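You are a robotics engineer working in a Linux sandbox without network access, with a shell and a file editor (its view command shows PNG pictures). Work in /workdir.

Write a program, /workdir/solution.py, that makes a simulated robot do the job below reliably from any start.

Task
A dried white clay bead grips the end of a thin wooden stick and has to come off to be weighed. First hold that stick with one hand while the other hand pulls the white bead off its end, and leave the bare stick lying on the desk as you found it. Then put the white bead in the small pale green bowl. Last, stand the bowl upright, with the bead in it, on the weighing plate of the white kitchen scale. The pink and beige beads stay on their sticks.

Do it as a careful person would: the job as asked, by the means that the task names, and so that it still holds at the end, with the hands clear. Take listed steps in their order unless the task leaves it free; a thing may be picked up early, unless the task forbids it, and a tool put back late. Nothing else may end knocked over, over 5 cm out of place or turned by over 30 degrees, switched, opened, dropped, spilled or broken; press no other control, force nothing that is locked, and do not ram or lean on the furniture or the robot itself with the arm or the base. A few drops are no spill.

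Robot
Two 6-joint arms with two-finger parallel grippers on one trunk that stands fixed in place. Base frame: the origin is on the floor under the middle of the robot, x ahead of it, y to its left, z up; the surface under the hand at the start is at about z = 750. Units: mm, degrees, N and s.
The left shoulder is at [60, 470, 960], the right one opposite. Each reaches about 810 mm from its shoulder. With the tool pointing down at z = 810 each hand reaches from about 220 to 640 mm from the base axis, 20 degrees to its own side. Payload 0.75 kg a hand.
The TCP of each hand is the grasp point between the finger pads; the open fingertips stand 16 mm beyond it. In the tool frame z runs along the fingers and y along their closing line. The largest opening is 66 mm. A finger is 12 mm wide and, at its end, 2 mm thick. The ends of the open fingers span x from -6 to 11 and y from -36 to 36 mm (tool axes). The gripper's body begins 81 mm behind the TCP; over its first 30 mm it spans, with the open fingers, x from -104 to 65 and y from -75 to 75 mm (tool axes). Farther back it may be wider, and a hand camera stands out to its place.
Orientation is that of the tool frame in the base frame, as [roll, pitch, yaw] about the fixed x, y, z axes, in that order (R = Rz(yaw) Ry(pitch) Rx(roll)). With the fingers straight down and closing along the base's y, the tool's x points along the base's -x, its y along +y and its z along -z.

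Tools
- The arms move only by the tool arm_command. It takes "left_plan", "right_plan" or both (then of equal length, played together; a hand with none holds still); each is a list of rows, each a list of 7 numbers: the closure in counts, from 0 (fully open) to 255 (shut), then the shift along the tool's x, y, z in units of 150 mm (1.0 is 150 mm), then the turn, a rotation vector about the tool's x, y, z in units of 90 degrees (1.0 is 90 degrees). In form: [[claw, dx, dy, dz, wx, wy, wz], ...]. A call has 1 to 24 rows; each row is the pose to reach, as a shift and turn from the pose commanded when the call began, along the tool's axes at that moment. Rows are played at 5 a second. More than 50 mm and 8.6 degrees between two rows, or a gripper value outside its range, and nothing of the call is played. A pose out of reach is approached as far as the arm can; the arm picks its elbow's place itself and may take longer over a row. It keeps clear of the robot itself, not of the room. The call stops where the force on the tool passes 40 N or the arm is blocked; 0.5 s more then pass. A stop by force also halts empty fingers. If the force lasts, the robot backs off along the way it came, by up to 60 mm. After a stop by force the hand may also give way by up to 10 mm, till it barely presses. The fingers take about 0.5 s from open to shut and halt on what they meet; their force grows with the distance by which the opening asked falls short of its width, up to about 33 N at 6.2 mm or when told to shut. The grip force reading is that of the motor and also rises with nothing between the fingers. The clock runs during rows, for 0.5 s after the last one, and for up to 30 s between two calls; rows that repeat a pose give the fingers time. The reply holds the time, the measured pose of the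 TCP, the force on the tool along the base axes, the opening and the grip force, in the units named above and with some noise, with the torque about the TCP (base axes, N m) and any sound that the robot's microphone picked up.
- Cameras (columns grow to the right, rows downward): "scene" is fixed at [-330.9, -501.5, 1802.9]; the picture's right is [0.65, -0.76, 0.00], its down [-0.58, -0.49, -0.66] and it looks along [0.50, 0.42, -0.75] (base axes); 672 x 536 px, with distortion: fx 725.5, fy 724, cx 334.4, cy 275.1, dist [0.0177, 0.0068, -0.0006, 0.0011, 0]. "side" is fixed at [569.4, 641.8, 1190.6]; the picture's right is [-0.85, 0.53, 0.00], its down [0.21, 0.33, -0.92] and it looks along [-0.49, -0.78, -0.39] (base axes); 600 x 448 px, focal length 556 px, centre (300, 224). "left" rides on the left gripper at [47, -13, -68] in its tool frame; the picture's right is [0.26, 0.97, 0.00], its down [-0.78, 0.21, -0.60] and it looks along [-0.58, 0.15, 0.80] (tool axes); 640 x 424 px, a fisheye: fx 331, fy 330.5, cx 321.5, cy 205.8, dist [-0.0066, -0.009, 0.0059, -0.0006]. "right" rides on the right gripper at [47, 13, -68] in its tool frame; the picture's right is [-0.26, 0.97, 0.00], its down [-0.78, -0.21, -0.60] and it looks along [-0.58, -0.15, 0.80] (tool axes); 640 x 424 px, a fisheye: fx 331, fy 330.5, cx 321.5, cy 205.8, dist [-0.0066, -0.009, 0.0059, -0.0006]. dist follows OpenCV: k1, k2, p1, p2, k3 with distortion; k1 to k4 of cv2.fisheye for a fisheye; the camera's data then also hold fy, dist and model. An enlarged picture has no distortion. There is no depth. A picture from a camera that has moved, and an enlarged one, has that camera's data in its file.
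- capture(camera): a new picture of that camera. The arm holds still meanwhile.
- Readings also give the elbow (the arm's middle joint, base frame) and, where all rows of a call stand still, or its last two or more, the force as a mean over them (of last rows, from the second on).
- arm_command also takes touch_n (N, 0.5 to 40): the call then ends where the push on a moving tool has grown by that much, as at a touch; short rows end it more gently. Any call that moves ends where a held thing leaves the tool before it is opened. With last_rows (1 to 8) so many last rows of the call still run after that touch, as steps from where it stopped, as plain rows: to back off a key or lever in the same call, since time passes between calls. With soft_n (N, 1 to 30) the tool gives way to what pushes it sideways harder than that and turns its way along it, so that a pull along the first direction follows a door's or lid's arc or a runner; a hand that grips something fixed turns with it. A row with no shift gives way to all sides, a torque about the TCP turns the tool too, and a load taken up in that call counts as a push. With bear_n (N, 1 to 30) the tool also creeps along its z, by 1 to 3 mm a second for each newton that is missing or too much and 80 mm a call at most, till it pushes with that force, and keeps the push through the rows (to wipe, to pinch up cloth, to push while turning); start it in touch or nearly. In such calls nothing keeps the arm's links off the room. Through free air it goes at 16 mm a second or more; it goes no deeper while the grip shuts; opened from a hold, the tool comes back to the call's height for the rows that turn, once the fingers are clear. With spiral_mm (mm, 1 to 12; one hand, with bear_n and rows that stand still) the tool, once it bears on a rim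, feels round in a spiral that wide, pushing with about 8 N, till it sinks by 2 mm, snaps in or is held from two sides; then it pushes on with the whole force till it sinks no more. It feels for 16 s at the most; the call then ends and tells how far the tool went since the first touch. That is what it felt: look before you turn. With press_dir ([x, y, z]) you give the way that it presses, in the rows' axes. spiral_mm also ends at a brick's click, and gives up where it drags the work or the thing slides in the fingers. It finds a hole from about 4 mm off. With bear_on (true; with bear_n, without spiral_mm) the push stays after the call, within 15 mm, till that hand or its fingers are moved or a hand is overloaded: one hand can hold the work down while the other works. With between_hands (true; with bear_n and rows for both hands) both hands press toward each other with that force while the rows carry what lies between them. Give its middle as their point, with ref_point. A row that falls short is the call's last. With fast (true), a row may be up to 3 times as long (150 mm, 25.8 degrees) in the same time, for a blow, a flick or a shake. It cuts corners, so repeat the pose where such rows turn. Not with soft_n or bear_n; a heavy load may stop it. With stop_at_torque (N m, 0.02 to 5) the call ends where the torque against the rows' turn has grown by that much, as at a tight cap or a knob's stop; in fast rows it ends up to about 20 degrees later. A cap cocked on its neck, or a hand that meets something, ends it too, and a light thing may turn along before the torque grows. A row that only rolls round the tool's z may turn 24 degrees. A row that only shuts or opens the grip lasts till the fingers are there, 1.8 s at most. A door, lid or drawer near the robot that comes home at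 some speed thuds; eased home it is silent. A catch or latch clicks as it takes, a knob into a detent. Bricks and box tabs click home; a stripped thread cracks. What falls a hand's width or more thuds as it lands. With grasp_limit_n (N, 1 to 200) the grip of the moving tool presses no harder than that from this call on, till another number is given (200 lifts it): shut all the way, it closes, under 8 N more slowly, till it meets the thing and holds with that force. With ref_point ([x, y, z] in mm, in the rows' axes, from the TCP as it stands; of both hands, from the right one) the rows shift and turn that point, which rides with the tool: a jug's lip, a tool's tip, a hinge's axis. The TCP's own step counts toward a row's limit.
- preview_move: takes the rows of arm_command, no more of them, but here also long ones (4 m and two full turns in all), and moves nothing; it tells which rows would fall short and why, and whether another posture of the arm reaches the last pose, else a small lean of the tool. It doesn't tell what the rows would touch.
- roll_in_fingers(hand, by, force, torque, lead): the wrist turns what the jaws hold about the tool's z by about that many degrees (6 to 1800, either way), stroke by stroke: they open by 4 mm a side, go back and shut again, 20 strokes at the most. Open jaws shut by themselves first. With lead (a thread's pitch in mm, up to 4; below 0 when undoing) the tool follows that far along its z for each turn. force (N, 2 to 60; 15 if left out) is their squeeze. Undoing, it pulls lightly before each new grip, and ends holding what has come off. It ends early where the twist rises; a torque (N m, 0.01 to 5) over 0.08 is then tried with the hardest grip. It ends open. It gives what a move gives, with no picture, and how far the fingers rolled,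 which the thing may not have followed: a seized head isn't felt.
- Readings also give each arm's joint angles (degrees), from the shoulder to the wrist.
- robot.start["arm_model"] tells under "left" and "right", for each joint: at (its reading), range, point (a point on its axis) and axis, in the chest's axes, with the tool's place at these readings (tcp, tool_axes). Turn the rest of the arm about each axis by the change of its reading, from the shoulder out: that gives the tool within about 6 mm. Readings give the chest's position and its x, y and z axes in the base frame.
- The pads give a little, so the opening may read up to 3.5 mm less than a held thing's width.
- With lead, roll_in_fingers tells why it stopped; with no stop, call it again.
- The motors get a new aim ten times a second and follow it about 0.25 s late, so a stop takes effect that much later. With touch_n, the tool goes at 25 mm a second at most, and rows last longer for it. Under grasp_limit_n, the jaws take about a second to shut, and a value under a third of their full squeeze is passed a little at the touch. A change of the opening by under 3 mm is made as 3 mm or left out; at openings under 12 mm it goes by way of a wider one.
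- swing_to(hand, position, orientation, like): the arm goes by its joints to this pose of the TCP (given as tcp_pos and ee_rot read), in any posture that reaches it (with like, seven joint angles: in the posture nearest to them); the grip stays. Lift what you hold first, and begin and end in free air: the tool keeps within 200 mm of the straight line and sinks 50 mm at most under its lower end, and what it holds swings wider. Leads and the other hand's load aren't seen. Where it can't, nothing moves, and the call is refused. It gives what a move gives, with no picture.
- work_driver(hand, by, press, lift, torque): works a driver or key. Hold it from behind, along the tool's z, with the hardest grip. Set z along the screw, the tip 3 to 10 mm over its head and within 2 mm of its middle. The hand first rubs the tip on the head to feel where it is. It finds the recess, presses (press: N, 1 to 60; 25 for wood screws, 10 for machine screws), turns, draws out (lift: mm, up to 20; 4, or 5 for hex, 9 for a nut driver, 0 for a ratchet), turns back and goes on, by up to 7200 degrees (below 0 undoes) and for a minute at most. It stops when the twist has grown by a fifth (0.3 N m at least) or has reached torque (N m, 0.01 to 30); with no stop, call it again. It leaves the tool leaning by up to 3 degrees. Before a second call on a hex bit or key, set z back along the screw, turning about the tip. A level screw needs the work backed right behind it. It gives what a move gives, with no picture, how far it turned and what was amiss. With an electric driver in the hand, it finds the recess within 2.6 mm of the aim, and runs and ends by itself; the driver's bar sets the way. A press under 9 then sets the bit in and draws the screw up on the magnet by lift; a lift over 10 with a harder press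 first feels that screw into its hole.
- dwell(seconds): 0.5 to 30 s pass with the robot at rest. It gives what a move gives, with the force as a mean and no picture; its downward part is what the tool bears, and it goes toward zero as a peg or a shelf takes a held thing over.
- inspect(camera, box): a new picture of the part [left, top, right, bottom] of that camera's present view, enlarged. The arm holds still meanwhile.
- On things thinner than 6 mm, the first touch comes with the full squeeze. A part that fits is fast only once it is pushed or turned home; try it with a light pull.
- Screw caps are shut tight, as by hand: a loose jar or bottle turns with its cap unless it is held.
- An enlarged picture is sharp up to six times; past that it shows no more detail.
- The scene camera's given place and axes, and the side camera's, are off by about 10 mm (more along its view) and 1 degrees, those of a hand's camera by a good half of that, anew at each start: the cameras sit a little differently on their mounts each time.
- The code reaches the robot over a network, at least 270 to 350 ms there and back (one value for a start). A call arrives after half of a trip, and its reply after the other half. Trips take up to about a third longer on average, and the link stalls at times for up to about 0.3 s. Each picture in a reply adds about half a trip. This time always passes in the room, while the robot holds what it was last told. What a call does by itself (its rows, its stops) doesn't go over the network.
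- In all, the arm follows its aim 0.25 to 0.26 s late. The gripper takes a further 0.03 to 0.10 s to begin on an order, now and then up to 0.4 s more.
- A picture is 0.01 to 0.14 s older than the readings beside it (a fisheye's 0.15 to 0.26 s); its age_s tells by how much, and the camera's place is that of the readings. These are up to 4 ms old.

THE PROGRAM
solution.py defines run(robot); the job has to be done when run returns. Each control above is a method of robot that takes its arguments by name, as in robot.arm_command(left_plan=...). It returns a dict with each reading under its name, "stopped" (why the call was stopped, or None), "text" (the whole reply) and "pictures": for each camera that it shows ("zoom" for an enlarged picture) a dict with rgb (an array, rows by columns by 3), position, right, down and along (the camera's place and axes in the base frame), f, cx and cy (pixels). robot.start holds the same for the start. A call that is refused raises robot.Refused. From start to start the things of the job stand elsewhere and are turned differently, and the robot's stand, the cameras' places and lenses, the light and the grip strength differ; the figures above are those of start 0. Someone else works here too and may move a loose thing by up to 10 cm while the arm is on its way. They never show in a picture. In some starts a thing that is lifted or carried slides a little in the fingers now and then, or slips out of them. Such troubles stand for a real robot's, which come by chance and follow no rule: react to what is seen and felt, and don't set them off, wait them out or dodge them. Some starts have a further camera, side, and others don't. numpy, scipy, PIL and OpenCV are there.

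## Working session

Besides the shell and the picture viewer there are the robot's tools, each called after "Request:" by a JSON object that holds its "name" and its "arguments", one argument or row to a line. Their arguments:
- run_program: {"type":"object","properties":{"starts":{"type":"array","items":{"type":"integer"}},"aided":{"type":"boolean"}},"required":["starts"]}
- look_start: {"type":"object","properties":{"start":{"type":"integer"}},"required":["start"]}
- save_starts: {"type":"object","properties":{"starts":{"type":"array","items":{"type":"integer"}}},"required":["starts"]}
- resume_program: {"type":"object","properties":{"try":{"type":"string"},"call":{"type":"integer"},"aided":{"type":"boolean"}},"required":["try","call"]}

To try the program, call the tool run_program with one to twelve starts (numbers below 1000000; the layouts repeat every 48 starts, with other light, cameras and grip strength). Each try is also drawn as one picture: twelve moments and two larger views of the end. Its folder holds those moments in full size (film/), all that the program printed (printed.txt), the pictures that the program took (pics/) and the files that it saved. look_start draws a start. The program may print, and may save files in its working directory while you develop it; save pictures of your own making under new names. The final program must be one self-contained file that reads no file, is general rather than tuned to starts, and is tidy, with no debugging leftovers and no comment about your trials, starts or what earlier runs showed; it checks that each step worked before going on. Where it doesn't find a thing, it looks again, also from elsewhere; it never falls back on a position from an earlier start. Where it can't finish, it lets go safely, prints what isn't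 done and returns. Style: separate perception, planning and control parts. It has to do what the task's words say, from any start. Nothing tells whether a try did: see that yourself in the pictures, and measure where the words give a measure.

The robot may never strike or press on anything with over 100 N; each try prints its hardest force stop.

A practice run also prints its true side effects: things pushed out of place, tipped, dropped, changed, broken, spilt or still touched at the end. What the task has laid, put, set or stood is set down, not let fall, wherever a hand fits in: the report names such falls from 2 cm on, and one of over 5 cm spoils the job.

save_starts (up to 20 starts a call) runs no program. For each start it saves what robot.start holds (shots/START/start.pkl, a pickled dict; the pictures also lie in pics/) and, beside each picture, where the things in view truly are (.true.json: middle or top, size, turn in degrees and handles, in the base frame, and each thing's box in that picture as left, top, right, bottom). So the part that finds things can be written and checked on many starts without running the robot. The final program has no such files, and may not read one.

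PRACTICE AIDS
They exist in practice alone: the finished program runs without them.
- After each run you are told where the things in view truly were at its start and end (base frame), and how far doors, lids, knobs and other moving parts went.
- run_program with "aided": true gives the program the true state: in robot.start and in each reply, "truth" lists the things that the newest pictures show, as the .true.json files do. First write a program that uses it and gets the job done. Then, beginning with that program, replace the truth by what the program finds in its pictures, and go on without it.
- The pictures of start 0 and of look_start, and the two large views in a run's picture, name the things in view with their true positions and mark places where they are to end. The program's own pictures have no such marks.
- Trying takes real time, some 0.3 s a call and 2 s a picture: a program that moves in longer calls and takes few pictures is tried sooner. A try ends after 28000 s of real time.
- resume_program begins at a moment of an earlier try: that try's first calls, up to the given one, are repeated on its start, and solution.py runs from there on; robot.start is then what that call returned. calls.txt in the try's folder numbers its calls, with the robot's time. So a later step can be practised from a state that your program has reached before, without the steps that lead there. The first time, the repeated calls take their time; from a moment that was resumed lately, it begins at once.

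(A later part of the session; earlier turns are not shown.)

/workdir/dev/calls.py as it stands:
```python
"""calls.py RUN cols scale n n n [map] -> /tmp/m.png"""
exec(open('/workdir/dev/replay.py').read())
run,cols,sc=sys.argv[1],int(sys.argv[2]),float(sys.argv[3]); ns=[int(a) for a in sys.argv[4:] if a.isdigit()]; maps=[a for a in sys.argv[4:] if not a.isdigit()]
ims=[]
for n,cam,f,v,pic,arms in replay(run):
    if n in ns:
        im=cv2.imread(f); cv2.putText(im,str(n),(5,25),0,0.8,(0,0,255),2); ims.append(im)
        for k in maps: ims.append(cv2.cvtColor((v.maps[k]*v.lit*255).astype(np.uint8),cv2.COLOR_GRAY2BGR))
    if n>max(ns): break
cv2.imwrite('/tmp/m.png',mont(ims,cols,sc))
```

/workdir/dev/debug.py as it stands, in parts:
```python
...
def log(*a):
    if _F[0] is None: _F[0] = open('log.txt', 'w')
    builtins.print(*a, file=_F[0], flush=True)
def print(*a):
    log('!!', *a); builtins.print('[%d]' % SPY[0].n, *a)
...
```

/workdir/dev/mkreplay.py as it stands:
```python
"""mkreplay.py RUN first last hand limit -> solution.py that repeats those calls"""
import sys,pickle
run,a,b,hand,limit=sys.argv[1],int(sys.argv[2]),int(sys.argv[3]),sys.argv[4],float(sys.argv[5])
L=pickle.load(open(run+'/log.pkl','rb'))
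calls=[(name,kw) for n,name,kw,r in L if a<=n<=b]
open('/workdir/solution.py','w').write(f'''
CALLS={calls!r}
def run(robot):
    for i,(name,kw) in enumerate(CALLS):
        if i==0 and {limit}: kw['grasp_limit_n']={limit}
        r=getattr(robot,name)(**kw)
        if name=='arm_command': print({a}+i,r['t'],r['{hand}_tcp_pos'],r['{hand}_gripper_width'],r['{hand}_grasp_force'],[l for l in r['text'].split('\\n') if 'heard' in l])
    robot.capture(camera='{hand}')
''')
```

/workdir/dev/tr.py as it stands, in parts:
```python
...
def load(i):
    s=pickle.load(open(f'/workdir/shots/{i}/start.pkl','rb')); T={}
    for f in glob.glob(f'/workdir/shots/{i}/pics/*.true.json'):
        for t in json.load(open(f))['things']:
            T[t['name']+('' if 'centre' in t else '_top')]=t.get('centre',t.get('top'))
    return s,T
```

Request:
{"name": "run_program", "arguments": {
  "starts": [32,34,35,36,37,38]
}}

```text
start 32: the program ran to its end; ended at 477 s after 298 calls; force stops 0; side effects: none; picture: runs/017_start32/film.png
truly, at the start (base frame, mm): white bead stick middle [333.0, 36.0, 756.0], turned -90.0 degrees; white clay bead middle [296.0, 21.0, 760.0], turned -90.0 degrees; bead bowl top [241.0, -150.0, 757.0], turned 9.0 degrees; bead bowl middle [241.0, -150.0, 767.0], turned 9.0 degrees; kitchen scale pan top [328.0, 250.0, 768.0], turned -90.0 degrees; kitchen scale tare button middle [247.0, 211.0, 769.0], slid to -0.0 (shut 0.0, open 2.0); kitchen scale middle [310.0, 250.0, 759.0], turned -90.0 degrees; blue clay ball middle [465.0, 285.0, 769.0]; pointed clay offcut middle [485.0, 21.0, 755.0]; clay trimming middle [455.0, -44.0, 754.0], turned -90.0 degrees; green modelling tool middle [483.0, -78.0, 756.0], turned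 37.0 degrees; lamp head middle [652.0, -140.0, 1115.0], turned to 15.0 degrees (shut 0.0, open 30.0); black clay ball middle [538.0, 275.0, 765.0]; white work tile middle [495.0, 310.0, 753.0], turned -88.0 degrees; steel detail rod middle [544.0, -120.0, 756.0], turned 36.0 degrees; pink clay ball middle [530.0, 345.0, 768.0]
truly, at the end (base frame, mm): white bead stick middle [331.0, 38.0, 752.0], turned -69.0 degrees; white clay bead middle [212.0, 156.0, 760.0], turned -96.0 degrees; bead bowl top [295.0, 135.0, 757.0], turned 82.0 degrees; bead bowl middle [295.0, 135.0, 767.0], turned 82.0 degrees; kitchen scale pan top [328.0, 250.0, 768.0], turned -90.0 degrees; kitchen scale middle [310.0, 250.0, 759.0], turned -90.0 degrees; kitchen scale tare button middle [247.0, 211.0, 769.0], slid to -0.0 (shut 0.0, open 2.0); blue clay ball middle [465.0, 285.0, 769.0]; tablet back key middle [545.0, -306.0, 827.0], slid to -0.0 (shut 0.0, open 1.0); tablet next key middle [557.0, -318.0, 852.0], slid to -0.0 (shut 0.0, open 1.0); large display base middle [500.0, -460.0, 802.0], turned -90.0 degrees; white work tile middle [495.0, 310.0, 753.0], turned -88.0 degrees; tablet power key middle [527.0, -287.0, 787.0], slid to -0.0 (shut 0.0, open 1.0); clear clay roller middle [495.0, 413.0, 762.0], turned -89.0 degrees; turntable plate middle [500.0, -460.0, 791.0], turned to -0.0 degrees (shut 0.0, open 360.0); pink clay ball middle [530.0, 345.0, 768.0]
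truly, parts that move: kitchen scale tare button slides from 0 (shut) to 2 (open) mm: -0 at the start, -0 to -0 on the way, -0 at the end; lamp head turns from 0 (shut) to 30 (open) degrees: 15 at the start, 15 to 15 on the way, 15 at the end; tablet power key slides from 0 (shut) to 1 (open) mm: -0 at the start, -0 to -0 on the way, -0 at the end; tablet back key slides from 0 (shut) to 1 (open) mm: -0 at the start, -0 to -0 on the way, -0 at the end; turntable plate turns from 0 (shut) to 360 (open) degrees: -0 at the start, -0 to -0 on the way, -0 at the end; tablet next key slides from 0 (shut) to 1 (open) mm: -0 at the start, -0 to -0 on the way, -0 at the end; tablet holder turns from 0 (shut) to -45 (open) degrees: 0.1 at the start, 0.1 to 0.1 on the way, 0.1 at the end
[95] FAULT bowl_edge
[97] While trying to stand the bowl on the scale: the bowl slipped out of the fingers.
[106] While trying to stand the bowl on the scale: the bead is not in the bowl.
[127] While trying to put the bead in the bowl: the fingers missed the bead.
[151] While trying to put the bead in the bowl: the fingers missed the bead.
[175] While trying to put the bead in the bowl: the fingers missed the bead.
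[199] While trying to put the bead in the bowl: the fingers missed the bead.
[223] While trying to put the bead in the bowl: the fingers missed the bead.
[247] While trying to put the bead in the bowl: the fingers missed the bead.
[271] While trying to put the bead in the bowl: the fingers missed the bead.
[295] While trying to put the bead in the bowl: the fingers missed the bead.
[298] Not done: put the bead in the bowl.
[298] Not done: stand the bowl on the scale.

start 34: the program ran to its end; ended at 205 s after 121 calls; force stops 0; side effects: none; picture: runs/017_start34/film.png
truly, at the start (base frame, mm): white bead stick middle [333.0, 36.0, 756.0], turned -90.0 degrees; white clay bead middle [296.0, 21.0, 760.0], turned -90.0 degrees; bead bowl top [329.0, -282.0, 757.0], turned -41.0 degrees; bead bowl middle [329.0, -282.0, 767.0], turned -41.0 degrees; kitchen scale pan top [328.0, 250.0, 768.0], turned -90.0 degrees; kitchen scale tare button middle [247.0, 211.0, 769.0], slid to -0.0 (shut 0.0, open 2.0); pointed clay offcut middle [485.0, 21.0, 755.0]; kitchen scale middle [310.0, 250.0, 759.0], turned -90.0 degrees; clay trimming middle [455.0, -44.0, 754.0], turned -90.0 degrees; green modelling tool middle [483.0, -78.0, 756.0], turned 37.0 degrees; blue clay ball middle [465.0, 285.0, 769.0]; creased clay boot middle [553.0, -28.0, 758.0]; smooth clay boot middle [613.0, 61.0, 783.0]; clay trimming middle [551.0, -59.0, 753.0], turned -90.0 degrees; grey craft mat middle [565.0, -49.0, 751.0], turned -90.0 degrees; big clay offcut middle [552.0, -77.0, 755.0]
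truly, at the end (base frame, mm): white bead stick middle [332.0, 35.0, 752.0], turned -69.0 degrees; white clay bead middle [322.0, 263.0, 785.0], turned 161.0 degrees; bead bowl top [330.0, 252.0, 775.0], turned -32.0 degrees; bead bowl middle [330.0, 252.0, 785.0], turned -32.0 degrees; kitchen scale pan top [328.0, 250.0, 768.0], turned -90.0 degrees; kitchen scale middle [310.0, 250.0, 759.0], turned -90.0 degrees; kitchen scale tare button middle [247.0, 211.0, 769.0], slid to -0.0 (shut 0.0, open 2.0); blue clay ball middle [465.0, 285.0, 769.0]; white work tile middle [495.0, 310.0, 753.0], turned -88.0 degrees; clear clay roller middle [495.0, 413.0, 762.0], turned -89.0 degrees; large display base middle [500.0, -460.0, 802.0], turned -90.0 degrees; tablet back key middle [545.0, -306.0, 827.0], slid to -0.0 (shut 0.0, open 1.0); tablet next key middle [557.0, -318.0, 852.0], slid to -0.0 (shut 0.0, open 1.0); turntable plate middle [500.0, -460.0, 791.0], turned to -0.0 degrees (shut 0.0, open 360.0); tablet power key middle [527.0, -287.0, 787.0], slid to -0.0 (shut 0.0, open 1.0); pink clay ball middle [530.0, 345.0, 768.0]
truly, parts that move: kitchen scale tare button slides from 0 (shut) to 2 (open) mm: -0 at the start, -0 to -0 on the way, -0 at the end; lamp head turns from 0 (shut) to 30 (open) degrees: 15 at the start, 15 to 15 on the way, 15 at the end; tablet back key slides from 0 (shut) to 1 (open) mm: -0 at the start, -0 to -0 on the way, -0 at the end; tablet next key slides from 0 (shut) to 1 (open) mm: -0 at the start, -0 to -0 on the way, -0 at the end; turntable plate turns from 0 (shut) to 360 (open) degrees: -0 at the start, -0 to -0 on the way, -0 at the end; tablet power key slides from 0 (shut) to 1 (open) mm: -0 at the start, -0 to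 -0 on the way, -0 at the end

start 35: the program ran to its end; ended at 201 s after 117 calls; force stops 0; side effects: none; picture: runs/017_start35/film.png
truly, at the start (base frame, mm): white bead stick middle [333.0, 36.0, 756.0], turned -90.0 degrees; white clay bead middle [296.0, 21.0, 760.0], turned -90.0 degrees; bead bowl top [311.0, -152.0, 757.0], turned -48.0 degrees; bead bowl middle [311.0, -152.0, 767.0], turned -48.0 degrees; kitchen scale pan top [328.0, 250.0, 768.0], turned -90.0 degrees; tablet next key middle [557.0, -318.0, 852.0], slid to -0.0 (shut 0.0, open 1.0); tablet back key middle [545.0, -306.0, 827.0], slid to -0.0 (shut 0.0, open 1.0); kitchen scale tare button middle [247.0, 211.0, 769.0], slid to -0.0 (shut 0.0, open 2.0); lamp head middle [652.0, -140.0, 1115.0], turned to 15.0 degrees (shut 0.0, open 30.0); tablet power key middle [527.0, -287.0, 787.0], slid to -0.0 (shut 0.0, open 1.0); kitchen scale middle [310.0, 250.0, 759.0], turned -90.0 degrees; green modelling tool middle [483.0, -78.0, 756.0], turned 37.0 degrees; steel detail rod middle [544.0, -120.0, 756.0], turned 36.0 degrees; white tablet middle [608.0, -244.0, 818.0], turned -136.0 degrees; tablet holder middle [611.0, -247.0, 817.0], turned to 0.1 degrees (shut 0.0, open -45.0); pink tablet case middle [578.0, -212.0, 756.0], turned -136.0 degrees
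truly, at the end (base frame, mm): white bead stick middle [331.0, 35.0, 752.0], turned -68.0 degrees; white clay bead middle [314.0, 246.0, 786.0], turned -41.0 degrees; bead bowl top [328.0, 244.0, 775.0], turned -18.0 degrees; bead bowl middle [328.0, 244.0, 785.0], turned -18.0 degrees; kitchen scale pan top [328.0, 250.0, 768.0], turned -90.0 degrees; kitchen scale middle [310.0, 250.0, 759.0], turned -90.0 degrees; kitchen scale tare button middle [247.0, 211.0, 769.0], slid to -0.0 (shut 0.0, open 2.0); blue clay ball middle [465.0, 285.0, 769.0]; white work tile middle [495.0, 310.0, 753.0], turned -88.0 degrees; clear clay roller middle [495.0, 413.0, 762.0], turned -89.0 degrees; tablet back key middle [545.0, -306.0, 827.0], slid to -0.0 (shut 0.0, open 1.0); tablet next key middle [557.0, -318.0, 852.0], slid to -0.0 (shut 0.0, open 1.0); large display base middle [500.0, -460.0, 802.0], turned -90.0 degrees; tablet power key middle [527.0, -287.0, 787.0], slid to -0.0 (shut 0.0, open 1.0); turntable plate middle [500.0, -460.0, 791.0], turned to -0.0 degrees (shut 0.0, open 360.0); clear rolling paddle middle [465.0, 495.0, 767.0], turned -94.0 degrees
truly, parts that move: tablet next key slides from 0 (shut) to 1 (open) mm: -0 at the start, -0 to -0 on the way, -0 at the end; tablet back key slides from 0 (shut) to 1 (open) mm: -0 at the start, -0 to -0 on the way, -0 at the end; kitchen scale tare button slides from 0 (shut) to 2 (open) mm: -0 at the start, -0 to -0 on the way, -0 at the end; lamp head turns from 0 (shut) to 30 (open) degrees: 15 at the start, 15 to 15 on the way, 15 at the end; tablet power key slides from 0 (shut) to 1 (open) mm: -0 at the start, -0 to -0 on the way, -0 at the end; tablet holder turns from 0 (shut) to -45 (open) degrees: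 0.1 at the start, 0.1 to 0.1 on the way, 0.1 at the end; turntable plate turns from 0 (shut) to 360 (open) degrees: -0 at the start, -0 to -0 on the way, -0 at the end

start 36: the program ran to its end; ended at 204 s after 123 calls; force stops 0; side effects: none; picture: runs/017_start36/film.png
truly, at the start (base frame, mm): white bead stick middle [333.0, 36.0, 756.0], turned -90.0 degrees; white clay bead middle [296.0, 21.0, 760.0], turned -90.0 degrees; bead bowl top [317.0, -182.0, 757.0], turned -32.0 degrees; bead bowl middle [317.0, -182.0, 767.0], turned -32.0 degrees; kitchen scale pan top [328.0, 250.0, 768.0], turned -90.0 degrees; kitchen scale tare button middle [247.0, 211.0, 769.0], slid to -0.0 (shut 0.0, open 2.0); kitchen scale middle [310.0, 250.0, 759.0], turned -90.0 degrees; clay trimming middle [455.0, -44.0, 754.0], turned -90.0 degrees; green modelling tool middle [483.0, -78.0, 756.0], turned 37.0 degrees; tablet next key middle [557.0, -318.0, 852.0], slid to -0.0 (shut 0.0, open 1.0); tablet back key middle [545.0, -306.0, 827.0], slid to -0.0 (shut 0.0, open 1.0); blue clay ball middle [465.0, 285.0, 769.0]; tablet power key middle [527.0, -287.0, 787.0], slid to -0.0 (shut 0.0, open 1.0); lamp head middle [652.0, -140.0, 1115.0], turned to 15.0 degrees (shut 0.0, open 30.0); steel detail rod middle [544.0, -120.0, 756.0], turned 36.0 degrees; pointed clay offcut middle [485.0, 21.0, 755.0]
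truly, at the end (base frame, mm): white bead stick middle [332.0, 35.0, 752.0], turned -69.0 degrees; white clay bead middle [324.0, 238.0, 786.0], turned 75.0 degrees; bead bowl top [329.0, 250.0, 775.0], turned 6.0 degrees; bead bowl middle [329.0, 250.0, 785.0], turned 6.0 degrees; kitchen scale pan top [328.0, 250.0, 768.0], turned -90.0 degrees; kitchen scale middle [310.0, 250.0, 759.0], turned -90.0 degrees; kitchen scale tare button middle [247.0, 211.0, 769.0], slid to -0.0 (shut 0.0, open 2.0); blue clay ball middle [465.0, 285.0, 769.0]; white work tile middle [495.0, 310.0, 753.0], turned -88.0 degrees; clear clay roller middle [495.0, 413.0, 762.0], turned -89.0 degrees; tablet back key middle [545.0, -306.0, 827.0], slid to -0.0 (shut 0.0, open 1.0); tablet next key middle [557.0, -318.0, 852.0], slid to -0.0 (shut 0.0, open 1.0); large display base middle [500.0, -460.0, 802.0], turned -90.0 degrees; turntable plate middle [500.0, -460.0, 791.0], turned to -0.0 degrees (shut 0.0, open 360.0); tablet power key middle [527.0, -287.0, 787.0], slid to -0.0 (shut 0.0, open 1.0); pink clay ball middle [530.0, 345.0, 768.0]
truly, parts that move: kitchen scale tare button slides from 0 (shut) to 2 (open) mm: -0 at the start, -0 to -0 on the way, -0 at the end; tablet next key slides from 0 (shut) to 1 (open) mm: -0 at the start, -0 to -0 on the way, -0 at the end; tablet back key slides from 0 (shut) to 1 (open) mm: -0 at the start, -0 to -0 on the way, -0 at the end; tablet power key slides from 0 (shut) to 1 (open) mm: -0 at the start, -0 to -0 on the way, -0 at the end; lamp head turns from 0 (shut) to 30 (open) degrees: 15 at the start, 15 to 15 on the way, 15 at the end; turntable plate turns from 0 (shut) to 360 (open) degrees: -0 at the start, -0 to -0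 on the way, -0 at the end; tablet holder turns from 0 (shut) to -45 (open) degrees: 0.1 at the start, 0.1 to 0.1 on the way, 0.1 at the end
[31] FAULT bead_wait
[32] While trying to pull the white bead off its stick: a hand lost its hold in the pull.

start 37: the program ran to its end; ended at 238 s after 144 calls; force stops 0; side effects: none; picture: runs/017_start37/film.png
truly, at the start (base frame, mm): white bead stick middle [383.0, 36.0, 756.0], turned -90.0 degrees; white clay bead middle [346.0, 21.0, 760.0], turned -90.0 degrees; bead bowl top [306.0, -261.0, 757.0], turned 14.0 degrees; bead bowl middle [306.0, -261.0, 767.0], turned 14.0 degrees; kitchen scale pan top [378.0, 250.0, 768.0], turned -90.0 degrees; kitchen scale tare button middle [297.0, 211.0, 769.0], slid to -0.0 (shut 0.0, open 2.0); tablet next key middle [607.0, -318.0, 852.0], slid to -0.0 (shut 0.0, open 1.0); tablet back key middle [595.0, -306.0, 827.0], slid to -0.0 (shut 0.0, open 1.0); tablet power key middle [577.0, -287.0, 787.0], slid to -0.0 (shut 0.0, open 1.0); kitchen scale middle [360.0, 250.0, 759.0], turned -90.0 degrees; pointed clay offcut middle [535.0, 21.0, 755.0]; white tablet middle [658.0, -244.0, 818.0], turned -136.0 degrees; tablet holder middle [661.0, -247.0, 817.0], turned to 0.1 degrees (shut 0.0, open -45.0); steel detail rod middle [594.0, -120.0, 756.0], turned 36.0 degrees; lamp head middle [702.0, -140.0, 1115.0], turned to 15.0 degrees (shut 0.0, open 30.0); green modelling tool middle [533.0, -78.0, 756.0], turned 37.0 degrees
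truly, at the end (base frame, mm): white bead stick middle [382.0, 34.0, 752.0], turned -69.0 degrees; white clay bead middle [363.0, 258.0, 785.0], turned -15.0 degrees; bead bowl top [376.0, 250.0, 775.0], turned 79.0 degrees; bead bowl middle [376.0, 250.0, 785.0], turned 79.0 degrees; kitchen scale pan top [378.0, 250.0, 768.0], turned -90.0 degrees; kitchen scale middle [360.0, 250.0, 759.0], turned -90.0 degrees; kitchen scale tare button middle [297.0, 211.0, 769.0], slid to -0.0 (shut 0.0, open 2.0); blue clay ball middle [515.0, 285.0, 769.0]; white work tile middle [545.0, 310.0, 753.0], turned -88.0 degrees; clear clay roller middle [545.0, 413.0, 762.0], turned -89.0 degrees; large display base middle [550.0, -460.0, 802.0], turned -90.0 degrees; tablet back key middle [595.0, -306.0, 827.0], slid to -0.0 (shut 0.0, open 1.0); turntable plate middle [550.0, -460.0, 791.0], turned to -0.0 degrees (shut 0.0, open 360.0); clear rolling paddle middle [515.0, 495.0, 767.0], turned -94.0 degrees; tablet next key middle [607.0, -318.0, 852.0], slid to -0.0 (shut 0.0, open 1.0); tablet power key middle [577.0, -287.0, 787.0], slid to -0.0 (shut 0.0, open 1.0)
truly, parts that move: kitchen scale tare button slides from 0 (shut) to 2 (open) mm: -0 at the start, -0 to -0 on the way, -0 at the end; tablet next key slides from 0 (shut) to 1 (open) mm: -0 at the start, -0 to -0 on the way, -0 at the end; tablet back key slides from 0 (shut) to 1 (open) mm: -0 at the start, -0 to -0 on the way, -0 at the end; tablet power key slides from 0 (shut) to 1 (open) mm: -0 at the start, -0 to -0 on the way, -0 at the end; tablet holder turns from 0 (shut) to -45 (open) degrees: 0.1 at the start, 0.1 to 0.1 on the way, 0.1 at the end; lamp head turns from 0 (shut) to 30 (open) degrees: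 15 at the start, 15 to 15 on the way, 15 at the end; turntable plate turns from 0 (shut) to 360 (open) degrees: -0 at the start, -0 to -0 on the way, -0 at the end
[33] FAULT bare_way
[35] While trying to lay the bare stick where it was: the stick slipped out of the fingers.

start 38: the program ran to its end; ended at 615 s after 395 calls; force stops 0; side effects: none; picture: runs/017_start38/film.png
truly, at the start (base frame, mm): white bead stick middle [333.0, 86.0, 756.0], turned -90.0 degrees; white clay bead middle [296.0, 71.0, 760.0], turned -90.0 degrees; bead bowl top [244.0, -178.0, 757.0], turned -118.0 degrees; bead bowl middle [244.0, -178.0, 767.0], turned -118.0 degrees; kitchen scale pan top [328.0, 300.0, 768.0], turned -90.0 degrees; pointed clay offcut middle [485.0, 71.0, 755.0]; kitchen scale middle [310.0, 300.0, 759.0], turned -90.0 degrees; kitchen scale tare button middle [247.0, 261.0, 769.0], slid to -0.0 (shut 0.0, open 2.0); clay trimming middle [455.0, 6.0, 754.0], turned -90.0 degrees; blue clay ball middle [465.0, 335.0, 769.0]; green modelling tool middle [483.0, -28.0, 756.0], turned 37.0 degrees; smooth clay boot middle [613.0, 111.0, 783.0]; black clay ball middle [538.0, 325.0, 765.0]; oval clay offcut middle [598.0, 64.0, 755.0]; pink clay bead middle [670.0, 142.0, 837.0], turned -108.0 degrees; white work tile middle [495.0, 360.0, 753.0], turned -88.0 degrees
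truly, at the end (base frame, mm): white bead stick middle [331.0, 85.0, 752.0], turned -68.0 degrees; white clay bead middle [317.0, 204.0, 766.0], turned 158.0 degrees; bead bowl top [318.0, 225.0, 766.0], turned -64.0 degrees; bead bowl middle [318.0, 220.0, 774.0], turned -64.0 degrees; kitchen scale pan top [328.0, 300.0, 768.0], turned -90.0 degrees; kitchen scale middle [310.0, 300.0, 759.0], turned -90.0 degrees; kitchen scale tare button middle [247.0, 261.0, 769.0], slid to -0.0 (shut 0.0, open 2.0); blue clay ball middle [465.0, 335.0, 769.0]; large display base middle [500.0, -410.0, 802.0], turned -90.0 degrees; turntable plate middle [500.0, -410.0, 791.0], turned to -0.0 degrees (shut 0.0, open 360.0); white work tile middle [495.0, 360.0, 753.0], turned -88.0 degrees; modelling turntable middle [500.0, -410.0, 766.0], turned -90.0 degrees; tablet next key middle [557.0, -268.0, 852.0], slid to -0.0 (shut 0.0, open 1.0); tablet back key middle [545.0, -256.0, 827.0], slid to -0.0 (shut 0.0, open 1.0); pink clay ball middle [530.0, 395.0, 768.0]; clear clay roller middle [495.0, 463.0, 762.0], turned -89.0 degrees
truly, parts that move: kitchen scale tare button slides from 0 (shut) to 2 (open) mm: -0 at the start, -0 to -0 on the way, -0 at the end; tablet next key slides from 0 (shut) to 1 (open) mm: -0 at the start, -0 to -0 on the way, -0 at the end; tablet back key slides from 0 (shut) to 1 (open) mm: -0 at the start, -0 to -0 on the way, -0 at the end; lamp head turns from 0 (shut) to 30 (open) degrees: 15 at the start, 15 to 15 on the way, 15 at the end; tablet power key slides from 0 (shut) to 1 (open) mm: -0 at the start, -0 to -0 on the way, -0 at the end; turntable plate turns from 0 (shut) to 360 (open) degrees: -0 at the start, -0 to -0 on the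 way, -0 at the end; tablet holder turns from 0 (shut) to -45 (open) degrees: 0.1 at the start, 0.1 to 0.1 on the way, 0.1 at the end; tablet case stand turns from 0 (shut) to -40 (open) degrees: 0 at the start, 0 to 0 on the way, 0 at the end
[112] FAULT bowl_over2
[113] While trying to stand the bowl on the scale: the bowl slipped out of the fingers.
[122] While trying to stand the bowl on the scale: the bead is not in the bowl.
[156] While trying to put the bead in the bowl: the white bead is not to be seen.
[190] While trying to put the bead in the bowl: the white bead is not to be seen.
[224] While trying to put the bead in the bowl: the white bead is not to be seen.
[258] While trying to put the bead in the bowl: the white bead is not to be seen.
[292] While trying to put the bead in the bowl: the white bead is not to be seen.
[326] While trying to put the bead in the bowl: the white bead is not to be seen.
[360] While trying to put the bead in the bowl: the white bead is not to be seen.
[394] While trying to put the bead in the bowl: the white bead is not to be seen.
[395] Not done: put the bead in the bowl.
[395] Not done: stand the bowl on the scale.
```

```bash
cd /workdir; head -3 runs/014_start30/calls.txt; cat runs/013_start30/printed.txt; grep -n -A45 "FAULT" runs/017_start32/log.txt | cut -c1-125 | sed -n 1,75p;  python3 dev/calls.py runs/017_start38 3 0.7 $(grep -A22 FAULT runs/017_start38/log.txt | grep -E "see|MISS" | awk '{print $1}' | sort -un | head -3); cp /tmp/m.png /tmp/m38.png; grep -A22 FAULT runs/017_start38/log.txt | cut -c1-125
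```

```text
1 0.7 s capture
2 3.8 s arm_command
3 6.3 s arm_command
91 153.7 [374.1, -224.2, 780.5] 4.1 33.0 []
92 155.2 [373.2, -225.9, 796.0] 3.8 33.1 []
93 156.4 [374.4, -223.8, 798.6] 3.8 32.8 []
95 159.7 [333.8, -110.6, 800.7] 3.8 33.3 []
97 162.0 [334.2, -107.5, 784.3] 3.8 33.0 []
98 163.0 [334.7, -107.0, 784.6] 3.8 33.1 []
99 164.5 [334.7, -106.5, 784.8] 17.8 0.0 []
95:!! FAULT bowl_edge
96-   97 mv t=164 l [304.1 287.1 816.9] e [-0.1  0.  -0.2] F [1.2, -1.5, 5.9] w 0.0 q [-29 -73 129 -30  25 147]
97-!! While trying to stand the bowl on the scale: the bowl slipped out of the fingers.
98->> weigh_bowl
99-   98 mv t=165 l [304.5 287.4 836.3] e [0.4 0.3 1.3] F [-2.2, 0.2, -11.6] w 0.0 q [-29 -77 128 -26  29 142]
100-   99 grip left (66.0,) w 65.5 g 0.0
101-  100 mv t=172 l [277.9 295.2 965.4] e [-0.4  0.2 -0.6] F [-0.3, 0.1, -9.5] w 65.5 q [-39 -91 110   0  70   0]
102-  101 MISS bowl [290.8 148.3 806. ] h 0.0 fit 0.20 out 0.23 [0.4 0.1] [276.1 156.9 801. ]
103-  102 grip left (66.0,) w 65.5 g 0.0
104-  103 mv t=175 l [278.1 167.4 944.4] e [ 0.4  2.5 -3.6] F [-8.6, 12.3, -5.4] w 65.5 q [-54 -72  93   0  70   0]
105-  104 see bowl [287.3 140.7 781.7] h 0.0 fit 0.79 out 1.00 [2.7 0.9] 
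106-  104 grip left (66.0,) w 65.5 g 0.1
107-  105 mv t=178 l [271.4 163.  870.9] e [-0.4 -0.2 -0.8] F [2.1, -2.4, 5.9] w 65.5 q [-55 -66 100   0  56   0]
108-  106 see bowl [292.6 144.3 780.5] h 0.0 fit 0.81 out 1.00 [2.6 0.3] 
109-!! While trying to stand the bowl on the scale: the bead is not in the bowl.
110->> put_bead
111->> fetch_bead
112-  106 grip left (66.0,) w 65.5 g 0.1
113-  107 mv t=180 l [255.6 194.5 944.2] e [-0.7 -0.6 -1.3] F [-1.0, -1.1, -9.2] w 65.5 q [-55 -78 101   0  67   0]
114-  108 see bowl [288.6 141.7 780.3] h 0.0 fit 0.79 out 1.00 [2.8 1.3] 
115-  108 grip left (66.0,) w 65.5 g 0.1
116-  109 mv t=182 l [272.5 163.7 871.9] e [-0.5 -0.4  1.6] F [-6.8, 12.3, 1.2] w 65.5 q [-55 -66 100   0  56   0]
117-  110 see bowl [293.  143.6 780.4] h 0.0 fit 0.81 out 1.00 [2.4 0.4] 
118-  110 grip left (66.0,) w 65.5 g 0.2
119-  111 mv t=184 l [257.9 194.7 945.1] e [ 1.6 -0.4  1.6] F [1.5, -5.5, -5.3] w 65.5 q [-54 -79 101   0  67   0]
120-  112 see white bead [205.2 155.4 760.5] h 0.0 fit 0.71 out 0.90 [0. 0.] 
121-  114 mv t=192 l [204.  155.5 870.1] e [ 1.3 -0.1 -0.4] F [-1.9, 4.1, 2.4] w 65.5 q [-65 -70 106   0  54 119]
122-  115 see white bead [211.1 164.9 760.5] h 0.0 fit 0.73 out 0.96 [0. 0.] 
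123-  116 MISS stick with the white bead [195.6 177.9 743.8] h 244.4 fit 0.27 out 0.82 [0. 0.] [210.1 166.9 760.5]
124-  117 grip left (40,) w 39.6 g 0.1
125-  118 mv t=197 l [197.9 167.  828.7] e [ 1.  -2.7  8.2] F [1.7, -3.3, 6.8] w 39.6 q [-66 -67 112   0  45 130]
126-  119 see white bead [215.1 166.3 760.5] h 0.0 fit 0.69 out 0.82 [0. 0.] 
127-  120 mv t=198 l [197.6 167.4 828.3] e [ 2.5 -5.4 31.8] F [2.1, -1.5, 6.4] w 39.6 q [-66 -67 112   0  45 130]
128-  121 see white bead [214.9 166.2 760.5] h 0.0 fit 0.68 out 0.78 [0. 0.] 
129-  125 mv t=204 l [213.6 164.1 797.5] e [ 1.8 -3.1  8.5] F [3.5, -5.5, 6.9] w 39.8 q [-63 -61 111   0  39 134]
130-  126 mv t=205 l [213.5 164.4 797.3] e [ 1.7 -2.8 28.3] F [2.1, -5.7, 5.8] w 39.8 q [-63 -61 111   0  39 134]
131-  127 grip left (0,) w 0.0 g 25.8
132-!! While trying to put the bead in the bowl: the fingers missed the bead.
133->> put_bead
134->> fetch_bead
135-  128 mv t=208 l [212.3 166.4 841.6] e [-1.2  1.6  6.6] F [-1.0, 2.5, -10.2] w 0.0 q [-63 -68 110   0  48 135]
136-  129 grip left (66.0,) w 65.8 g 0.1
137-  131 mv t=217 l [254.6 194.6 947.9] e [-2.   0.2  2.5] F [-0.5, 0.9, -11.1] w 65.8 q [-55 -79 101   0  68   0]
138-  132 see bowl [288.3 141.6 780.4] h 0.0 fit 0.80 out 1.00 [2.8 1.1] 
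139-  132 grip left (66.0,) w 65.8 g 0.1
140-  133 mv t=219 l [272.7 164.4 871.4] e [-0.1  0.4  1. ] F [-6.9, 10.2, 1.9] w 65.8 q [-55 -66 100   0  56   0]
!! FAULT bowl_over2
  113 mv t=195 l [320.  342.7 821.1] e [ 1.1 -1.3  3.2] F [11.3, -4.0, -6.2] w 0.0 q [-16 -75 129 -29  31 -12]
!! While trying to stand the bowl on the scale: the bowl slipped out of the fingers.
>> weigh_bowl
  114 mv t=196 l [319.1 342.6 834.1] e [-0.9 -0.1 -0.9] F [-2.1, -0.6, -10.3] w 0.0 q [-16 -77 128 -27  34 -14]
  115 grip left (66.0,) w 66.1 g 0.0
  116 mv t=202 l [275.8 338.6 966.5] e [-0.3  1.3  0.5] F [0.4, 0.9, -9.3] w 66.1 q [-31 -96 115   0  71   0]
  117 MISS bowl [322.8 226.6 782.3] h 0.0 fit 0.46 out 0.24 [1.5 0.1] [314.3 232.6 801. ]
  118 grip left (66.0,) w 66.1 g 0.1
  119 mv t=205 l [272.4 269.5 945.3] e [ 0.6  1.4 -2.7] F [-8.2, 9.2, -2.5] w 66.1 q [-43 -87 110   0  67   0]
  120 see bowl [311.4 246.5 803. ] h 0.0 fit 0.54 out 0.30 [-2.1 -2. ] 
  120 grip left (66.0,) w 66.1 g 0.0
  121 mv t=207 l [289.6 263.1 894.8] e [-1.4 -1.5  1.8] F [1.4, -2.8, 6.8] w 66.1 q [-42 -79 112   0  57   0]
  122 see bowl [300.5 256.5 818.9] h 0.0 fit 0.44 out 0.32 [-1.6 -1.5] 
!! While trying to stand the bowl on the scale: the bead is not in the bowl.
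>> put_bead
>> fetch_bead
  122 grip left (66.0,) w 66.1 g 0.0
  123 mv t=210 l [255.  299.5 965.2] e [ 1.2  1.5 -0.8] F [0.9, -1.5, -7.3] w 66.1 q [-41 -95 114   0  70   1]
  124 see bowl [303.7 259.3 814.7] h 0.0 fit 0.46 out 0.33 [-1.8 -1.9] 
  124 grip left (66.0,) w 66.1 g 0.0
  125 mv t=212 l [283.3 278.2 903.4] e [ 0.2  1.1 -1.3] F [-9.5, 7.2, -0.2] w 66.1 q [-41 -82 114   0  58   0]
  126 MISS bowl [316.5 220.4 800.4] h 0.0 fit 0.40 out 0.13 [1.2 0.1] [306.7 232.3 814.7]
```

View /tmp/m38.png

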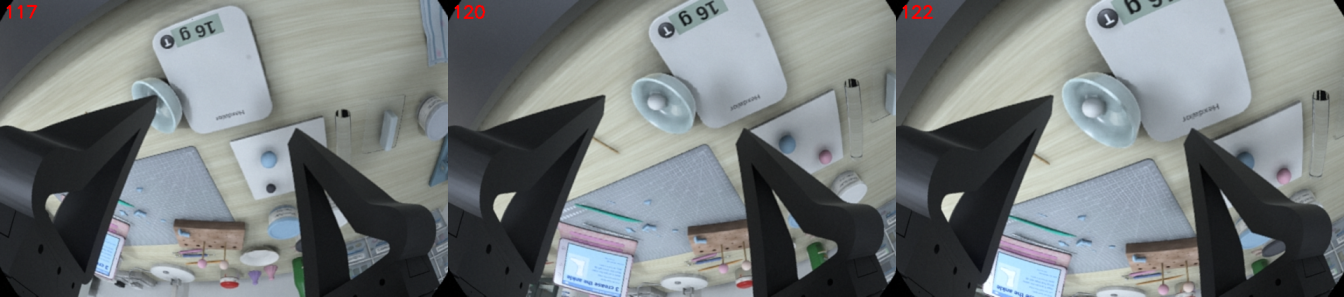

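```bash
cd /workdir; python3 - <<'E'
import pickle
L=pickle.load(open('runs/017_start32/log.pkl','rb'))
for n,name,kw,r in L:
    if n in (120,126): print(r['text'][:420],'\n')
E
python3 dev/mkreplay.py runs/012_start30 91 99 right 14
```

```text
t: 198.4
left_tcp_pos: [197.6, 167.4, 828.3]
left_ee_rot: [-179.7, -0.2, -16.3]
left_force: [2.1, -1.5, 6.4]
left_ft_torque: [0.36, 0.14, 0.03]
left_gripper_width: 39.6
left_grasp_force: 0.1
left_joint angles: [65.7, 12.1, 0.0, 123.1, -0.5, 44.9, -130.3]
left_elbow: [110.0, 360.1, 1241.0]
left hand out of reach, approached as far as the arm can: row 1 (row 1: the arm would meet the robot's body; short by 12.0 mm and  

t: 204.9
left_tcp_pos: [213.5, 164.4, 797.3]
left_ee_rot: [179.7, -0.5, -17.9]
left_force: [2.1, -5.7, 5.8]
left_ft_torque: [0.31, 0.37, 0.13]
left_gripper_width: 39.8
left_grasp_force: 0.3
left_joint angles: [63.4, 17.8, 0.0, 122.5, -0.2, 39.2, -134.4]
left_elbow: [126.1, 336.9, 1227.9]
left hand out of reach, approached as far as the arm can: row 1 (row 1: the arm would meet the robot's body; short by 4.0 mm and 0. 
```

Request:
{"name": "resume_program", "arguments": {
  "try": "012_start30",
  "call": 90
}}

```text
start 30: the program ran to its end; ended at 166 s after 10 calls; force stops 0; side effects: none; picture: runs/018_start30/film.png
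truly, at the start (base frame, mm): white bead stick middle [333.0, 36.0, 756.0], turned -90.0 degrees; white clay bead middle [296.0, 21.0, 760.0], turned -90.0 degrees; bead bowl top [293.0, -260.0, 757.0], turned 78.0 degrees; bead bowl middle [293.0, -260.0, 767.0], turned 78.0 degrees; kitchen scale pan top [328.0, 250.0, 768.0], turned -90.0 degrees; kitchen scale tare button middle [247.0, 211.0, 769.0], slid to -0.0 (shut 0.0, open 2.0); pointed clay offcut middle [485.0, 21.0, 755.0]; kitchen scale middle [310.0, 250.0, 759.0], turned -90.0 degrees; green modelling tool middle [483.0, -78.0, 756.0], turned 37.0 degrees; blue clay ball middle [465.0, 285.0, 769.0]; creased clay boot middle [553.0, -28.0, 758.0]; lamp head middle [652.0, -140.0, 1115.0], turned to 15.0 degrees (shut 0.0, open 30.0); smooth clay boot middle [613.0, 61.0, 783.0]; tablet next key middle [557.0, -318.0, 852.0], slid to -0.0 (shut 0.0, open 1.0); grey craft mat middle [565.0, -49.0, 751.0], turned -90.0 degrees; big clay offcut middle [552.0, -77.0, 755.0]
truly, at the end (base frame, mm): white bead stick middle [333.0, 36.0, 752.0], turned -69.0 degrees; white clay bead middle [284.0, -89.0, 768.0], turned -170.0 degrees; bead bowl top [297.0, -98.0, 757.0], turned 89.0 degrees; bead bowl middle [297.0, -98.0, 767.0], turned 89.0 degrees; kitchen scale pan top [328.0, 250.0, 768.0], turned -90.0 degrees; green modelling tool middle [483.0, -78.0, 756.0], turned 37.0 degrees; kitchen scale middle [310.0, 250.0, 759.0], turned -90.0 degrees; steel detail rod middle [544.0, -120.0, 756.0], turned 36.0 degrees; pointed clay offcut middle [485.0, 21.0, 755.0]; kitchen scale tare button middle [247.0, 211.0, 769.0], slid to -0.0 (shut 0.0, open 2.0); big clay offcut middle [552.0, -77.0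, 755.0]; blue clay ball middle [465.0, 285.0, 769.0]; creased clay boot middle [553.0, -28.0, 758.0]; grey craft mat middle [565.0, -49.0, 751.0], turned -90.0 degrees; white work tile middle [495.0, 310.0, 753.0], turned -88.0 degrees; tablet power key middle [527.0, -287.0, 787.0], slid to -0.0 (shut 0.0, open 1.0)
truly, parts that move: kitchen scale tare button slides from 0 (shut) to 2 (open) mm: -0 at the start, -0 to -0 on the way, -0 at the end; lamp head turns from 0 (shut) to 30 (open) degrees: 15 at the start, 15 to 15 on the way, 15 at the end; tablet next key slides from 0 (shut) to 1 (open) mm: -0 at the start, -0 to -0 on the way, -0 at the end; tablet power key slides from 0 (shut) to 1 (open) mm: -0 at the start, -0 to -0 on the way, -0 at the end; tablet back key slides from 0 (shut) to 1 (open) mm: -0 at the start, -0 to -0 on the way, -0 at the end
91 154.5 [373.5, -223.6, 779.5] 4.6 13.5 []
92 156.0 [373.0, -225.1, 795.9] 4.6 13.4 []
93 157.2 [374.4, -224.0, 799.4] 4.6 13.7 []
95 160.4 [333.7, -110.8, 800.4] 4.6 13.2 []
97 162.6 [334.1, -107.4, 781.7] 4.6 12.7 []
98 163.7 [334.1, -107.4, 781.4] 4.6 13.4 []
99 165.3 [335.0, -107.3, 782.4] 17.5 0.0 []
```

```bash
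cd /workdir; python3 dev/mkreplay.py runs/011_start17 101 117 left 14
```

```text
(no output)
```

Request:
{"name": "resume_program", "arguments": {
  "try": "011_start17",
  "call": 100
}}

```text
start 17: the program ran to its end; ended at 198 s after 18 calls; force stops 0; side effects: none; picture: runs/019_start17/film.png
truly, at the start (base frame, mm): white bead stick middle [333.0, -14.0, 756.0], turned -90.0 degrees; white clay bead middle [296.0, -29.0, 760.0], turned -90.0 degrees; bead bowl top [303.0, -165.0, 757.0], turned -148.0 degrees; bead bowl middle [303.0, -165.0, 767.0], turned -148.0 degrees; kitchen scale pan top [328.0, 200.0, 768.0], turned -90.0 degrees; kitchen scale tare button middle [247.0, 161.0, 769.0], slid to -0.0 (shut 0.0, open 2.0); kitchen scale middle [310.0, 200.0, 759.0], turned -90.0 degrees; blue clay ball middle [465.0, 235.0, 769.0]; pointed clay offcut middle [485.0, -29.0, 755.0]; white work tile middle [495.0, 260.0, 753.0], turned -88.0 degrees; black clay ball middle [538.0, 225.0, 765.0]; clay trimming middle [455.0, -94.0, 754.0], turned -90.0 degrees; lamp head middle [652.0, -190.0, 1115.0], turned to 15.0 degrees (shut 0.0, open 30.0); pink clay ball middle [530.0, 295.0, 768.0]; green modelling tool middle [483.0, -128.0, 756.0], turned 37.0 degrees; smooth clay boot middle [613.0, 11.0, 783.0]
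truly, at the end (base frame, mm): white bead stick middle [334.0, -16.0, 752.0], turned -70.0 degrees; white clay bead middle [313.0, 197.0, 785.0], turned -3.0 degrees; bead bowl top [315.0, 181.0, 775.0], turned -159.0 degrees; bead bowl middle [315.0, 181.0, 785.0], turned -159.0 degrees; kitchen scale pan top [328.0, 200.0, 768.0], turned -90.0 degrees; kitchen scale middle [310.0, 200.0, 759.0], turned -90.0 degrees; kitchen scale tare button middle [247.0, 161.0, 769.0], slid to -0.0 (shut 0.0, open 2.0); blue clay ball middle [465.0, 235.0, 769.0]; white work tile middle [495.0, 260.0, 753.0], turned -88.0 degrees; black clay ball middle [538.0, 225.0, 765.0]; pink clay ball middle [530.0, 295.0, 768.0]; clear clay roller middle [495.0, 363.0, 762.0], turned -89.0 degrees; tablet back key middle [545.0, -356.0, 827.0], slid to -0.0 (shut 0.0, open 1.0); tablet next key middle [557.0, -368.0, 852.0], slid to -0.0 (shut 0.0, open 1.0); tablet power key middle [527.0, -337.0, 787.0], slid to -0.0 (shut 0.0, open 1.0); clear rolling paddle middle [465.0, 445.0, 767.0], turned -94.0 degrees
truly, parts that move: kitchen scale tare button slides from 0 (shut) to 2 (open) mm: -0 at the start, -0 to -0 on the way, -0 at the end; lamp head turns from 0 (shut) to 30 (open) degrees: 15 at the start, 15 to 15 on the way, 15 at the end; tablet back key slides from 0 (shut) to 1 (open) mm: -0 at the start, -0 to -0 on the way, -0 at the end; tablet next key slides from 0 (shut) to 1 (open) mm: -0 at the start, -0 to -0 on the way, -0 at the end; tablet power key slides from 0 (shut) to 1 (open) mm: -0 at the start, -0 to -0 on the way, -0 at the end
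101 175.1 [268.6, -82.3, 791.6] 3.7 12.5 []
102 176.7 [266.8, -77.6, 797.9] 3.7 12.5 []
103 178.0 [269.5, -81.7, 809.3] 3.7 12.6 []
105 181.6 [288.0, 53.2, 812.0] 3.7 12.6 []
106 182.9 [288.5, 55.2, 810.6] 3.7 12.9 []
108 185.0 [287.2, 56.8, 826.3] 3.7 13.0 []
110 188.9 [321.7, 219.5, 830.0] 3.7 12.4 []
111 190.3 [322.9, 222.9, 828.8] 3.7 13.3 []
114 193.4 [323.7, 221.6, 809.4] 3.7 13.4 []
115 194.6 [323.6, 221.4, 806.6] 3.7 13.0 []
116 195.8 [322.5, 221.8, 806.4] 3.7 12.4 []
117 197.5 [322.4, 222.0, 806.6] 17.7 0.1 []
```

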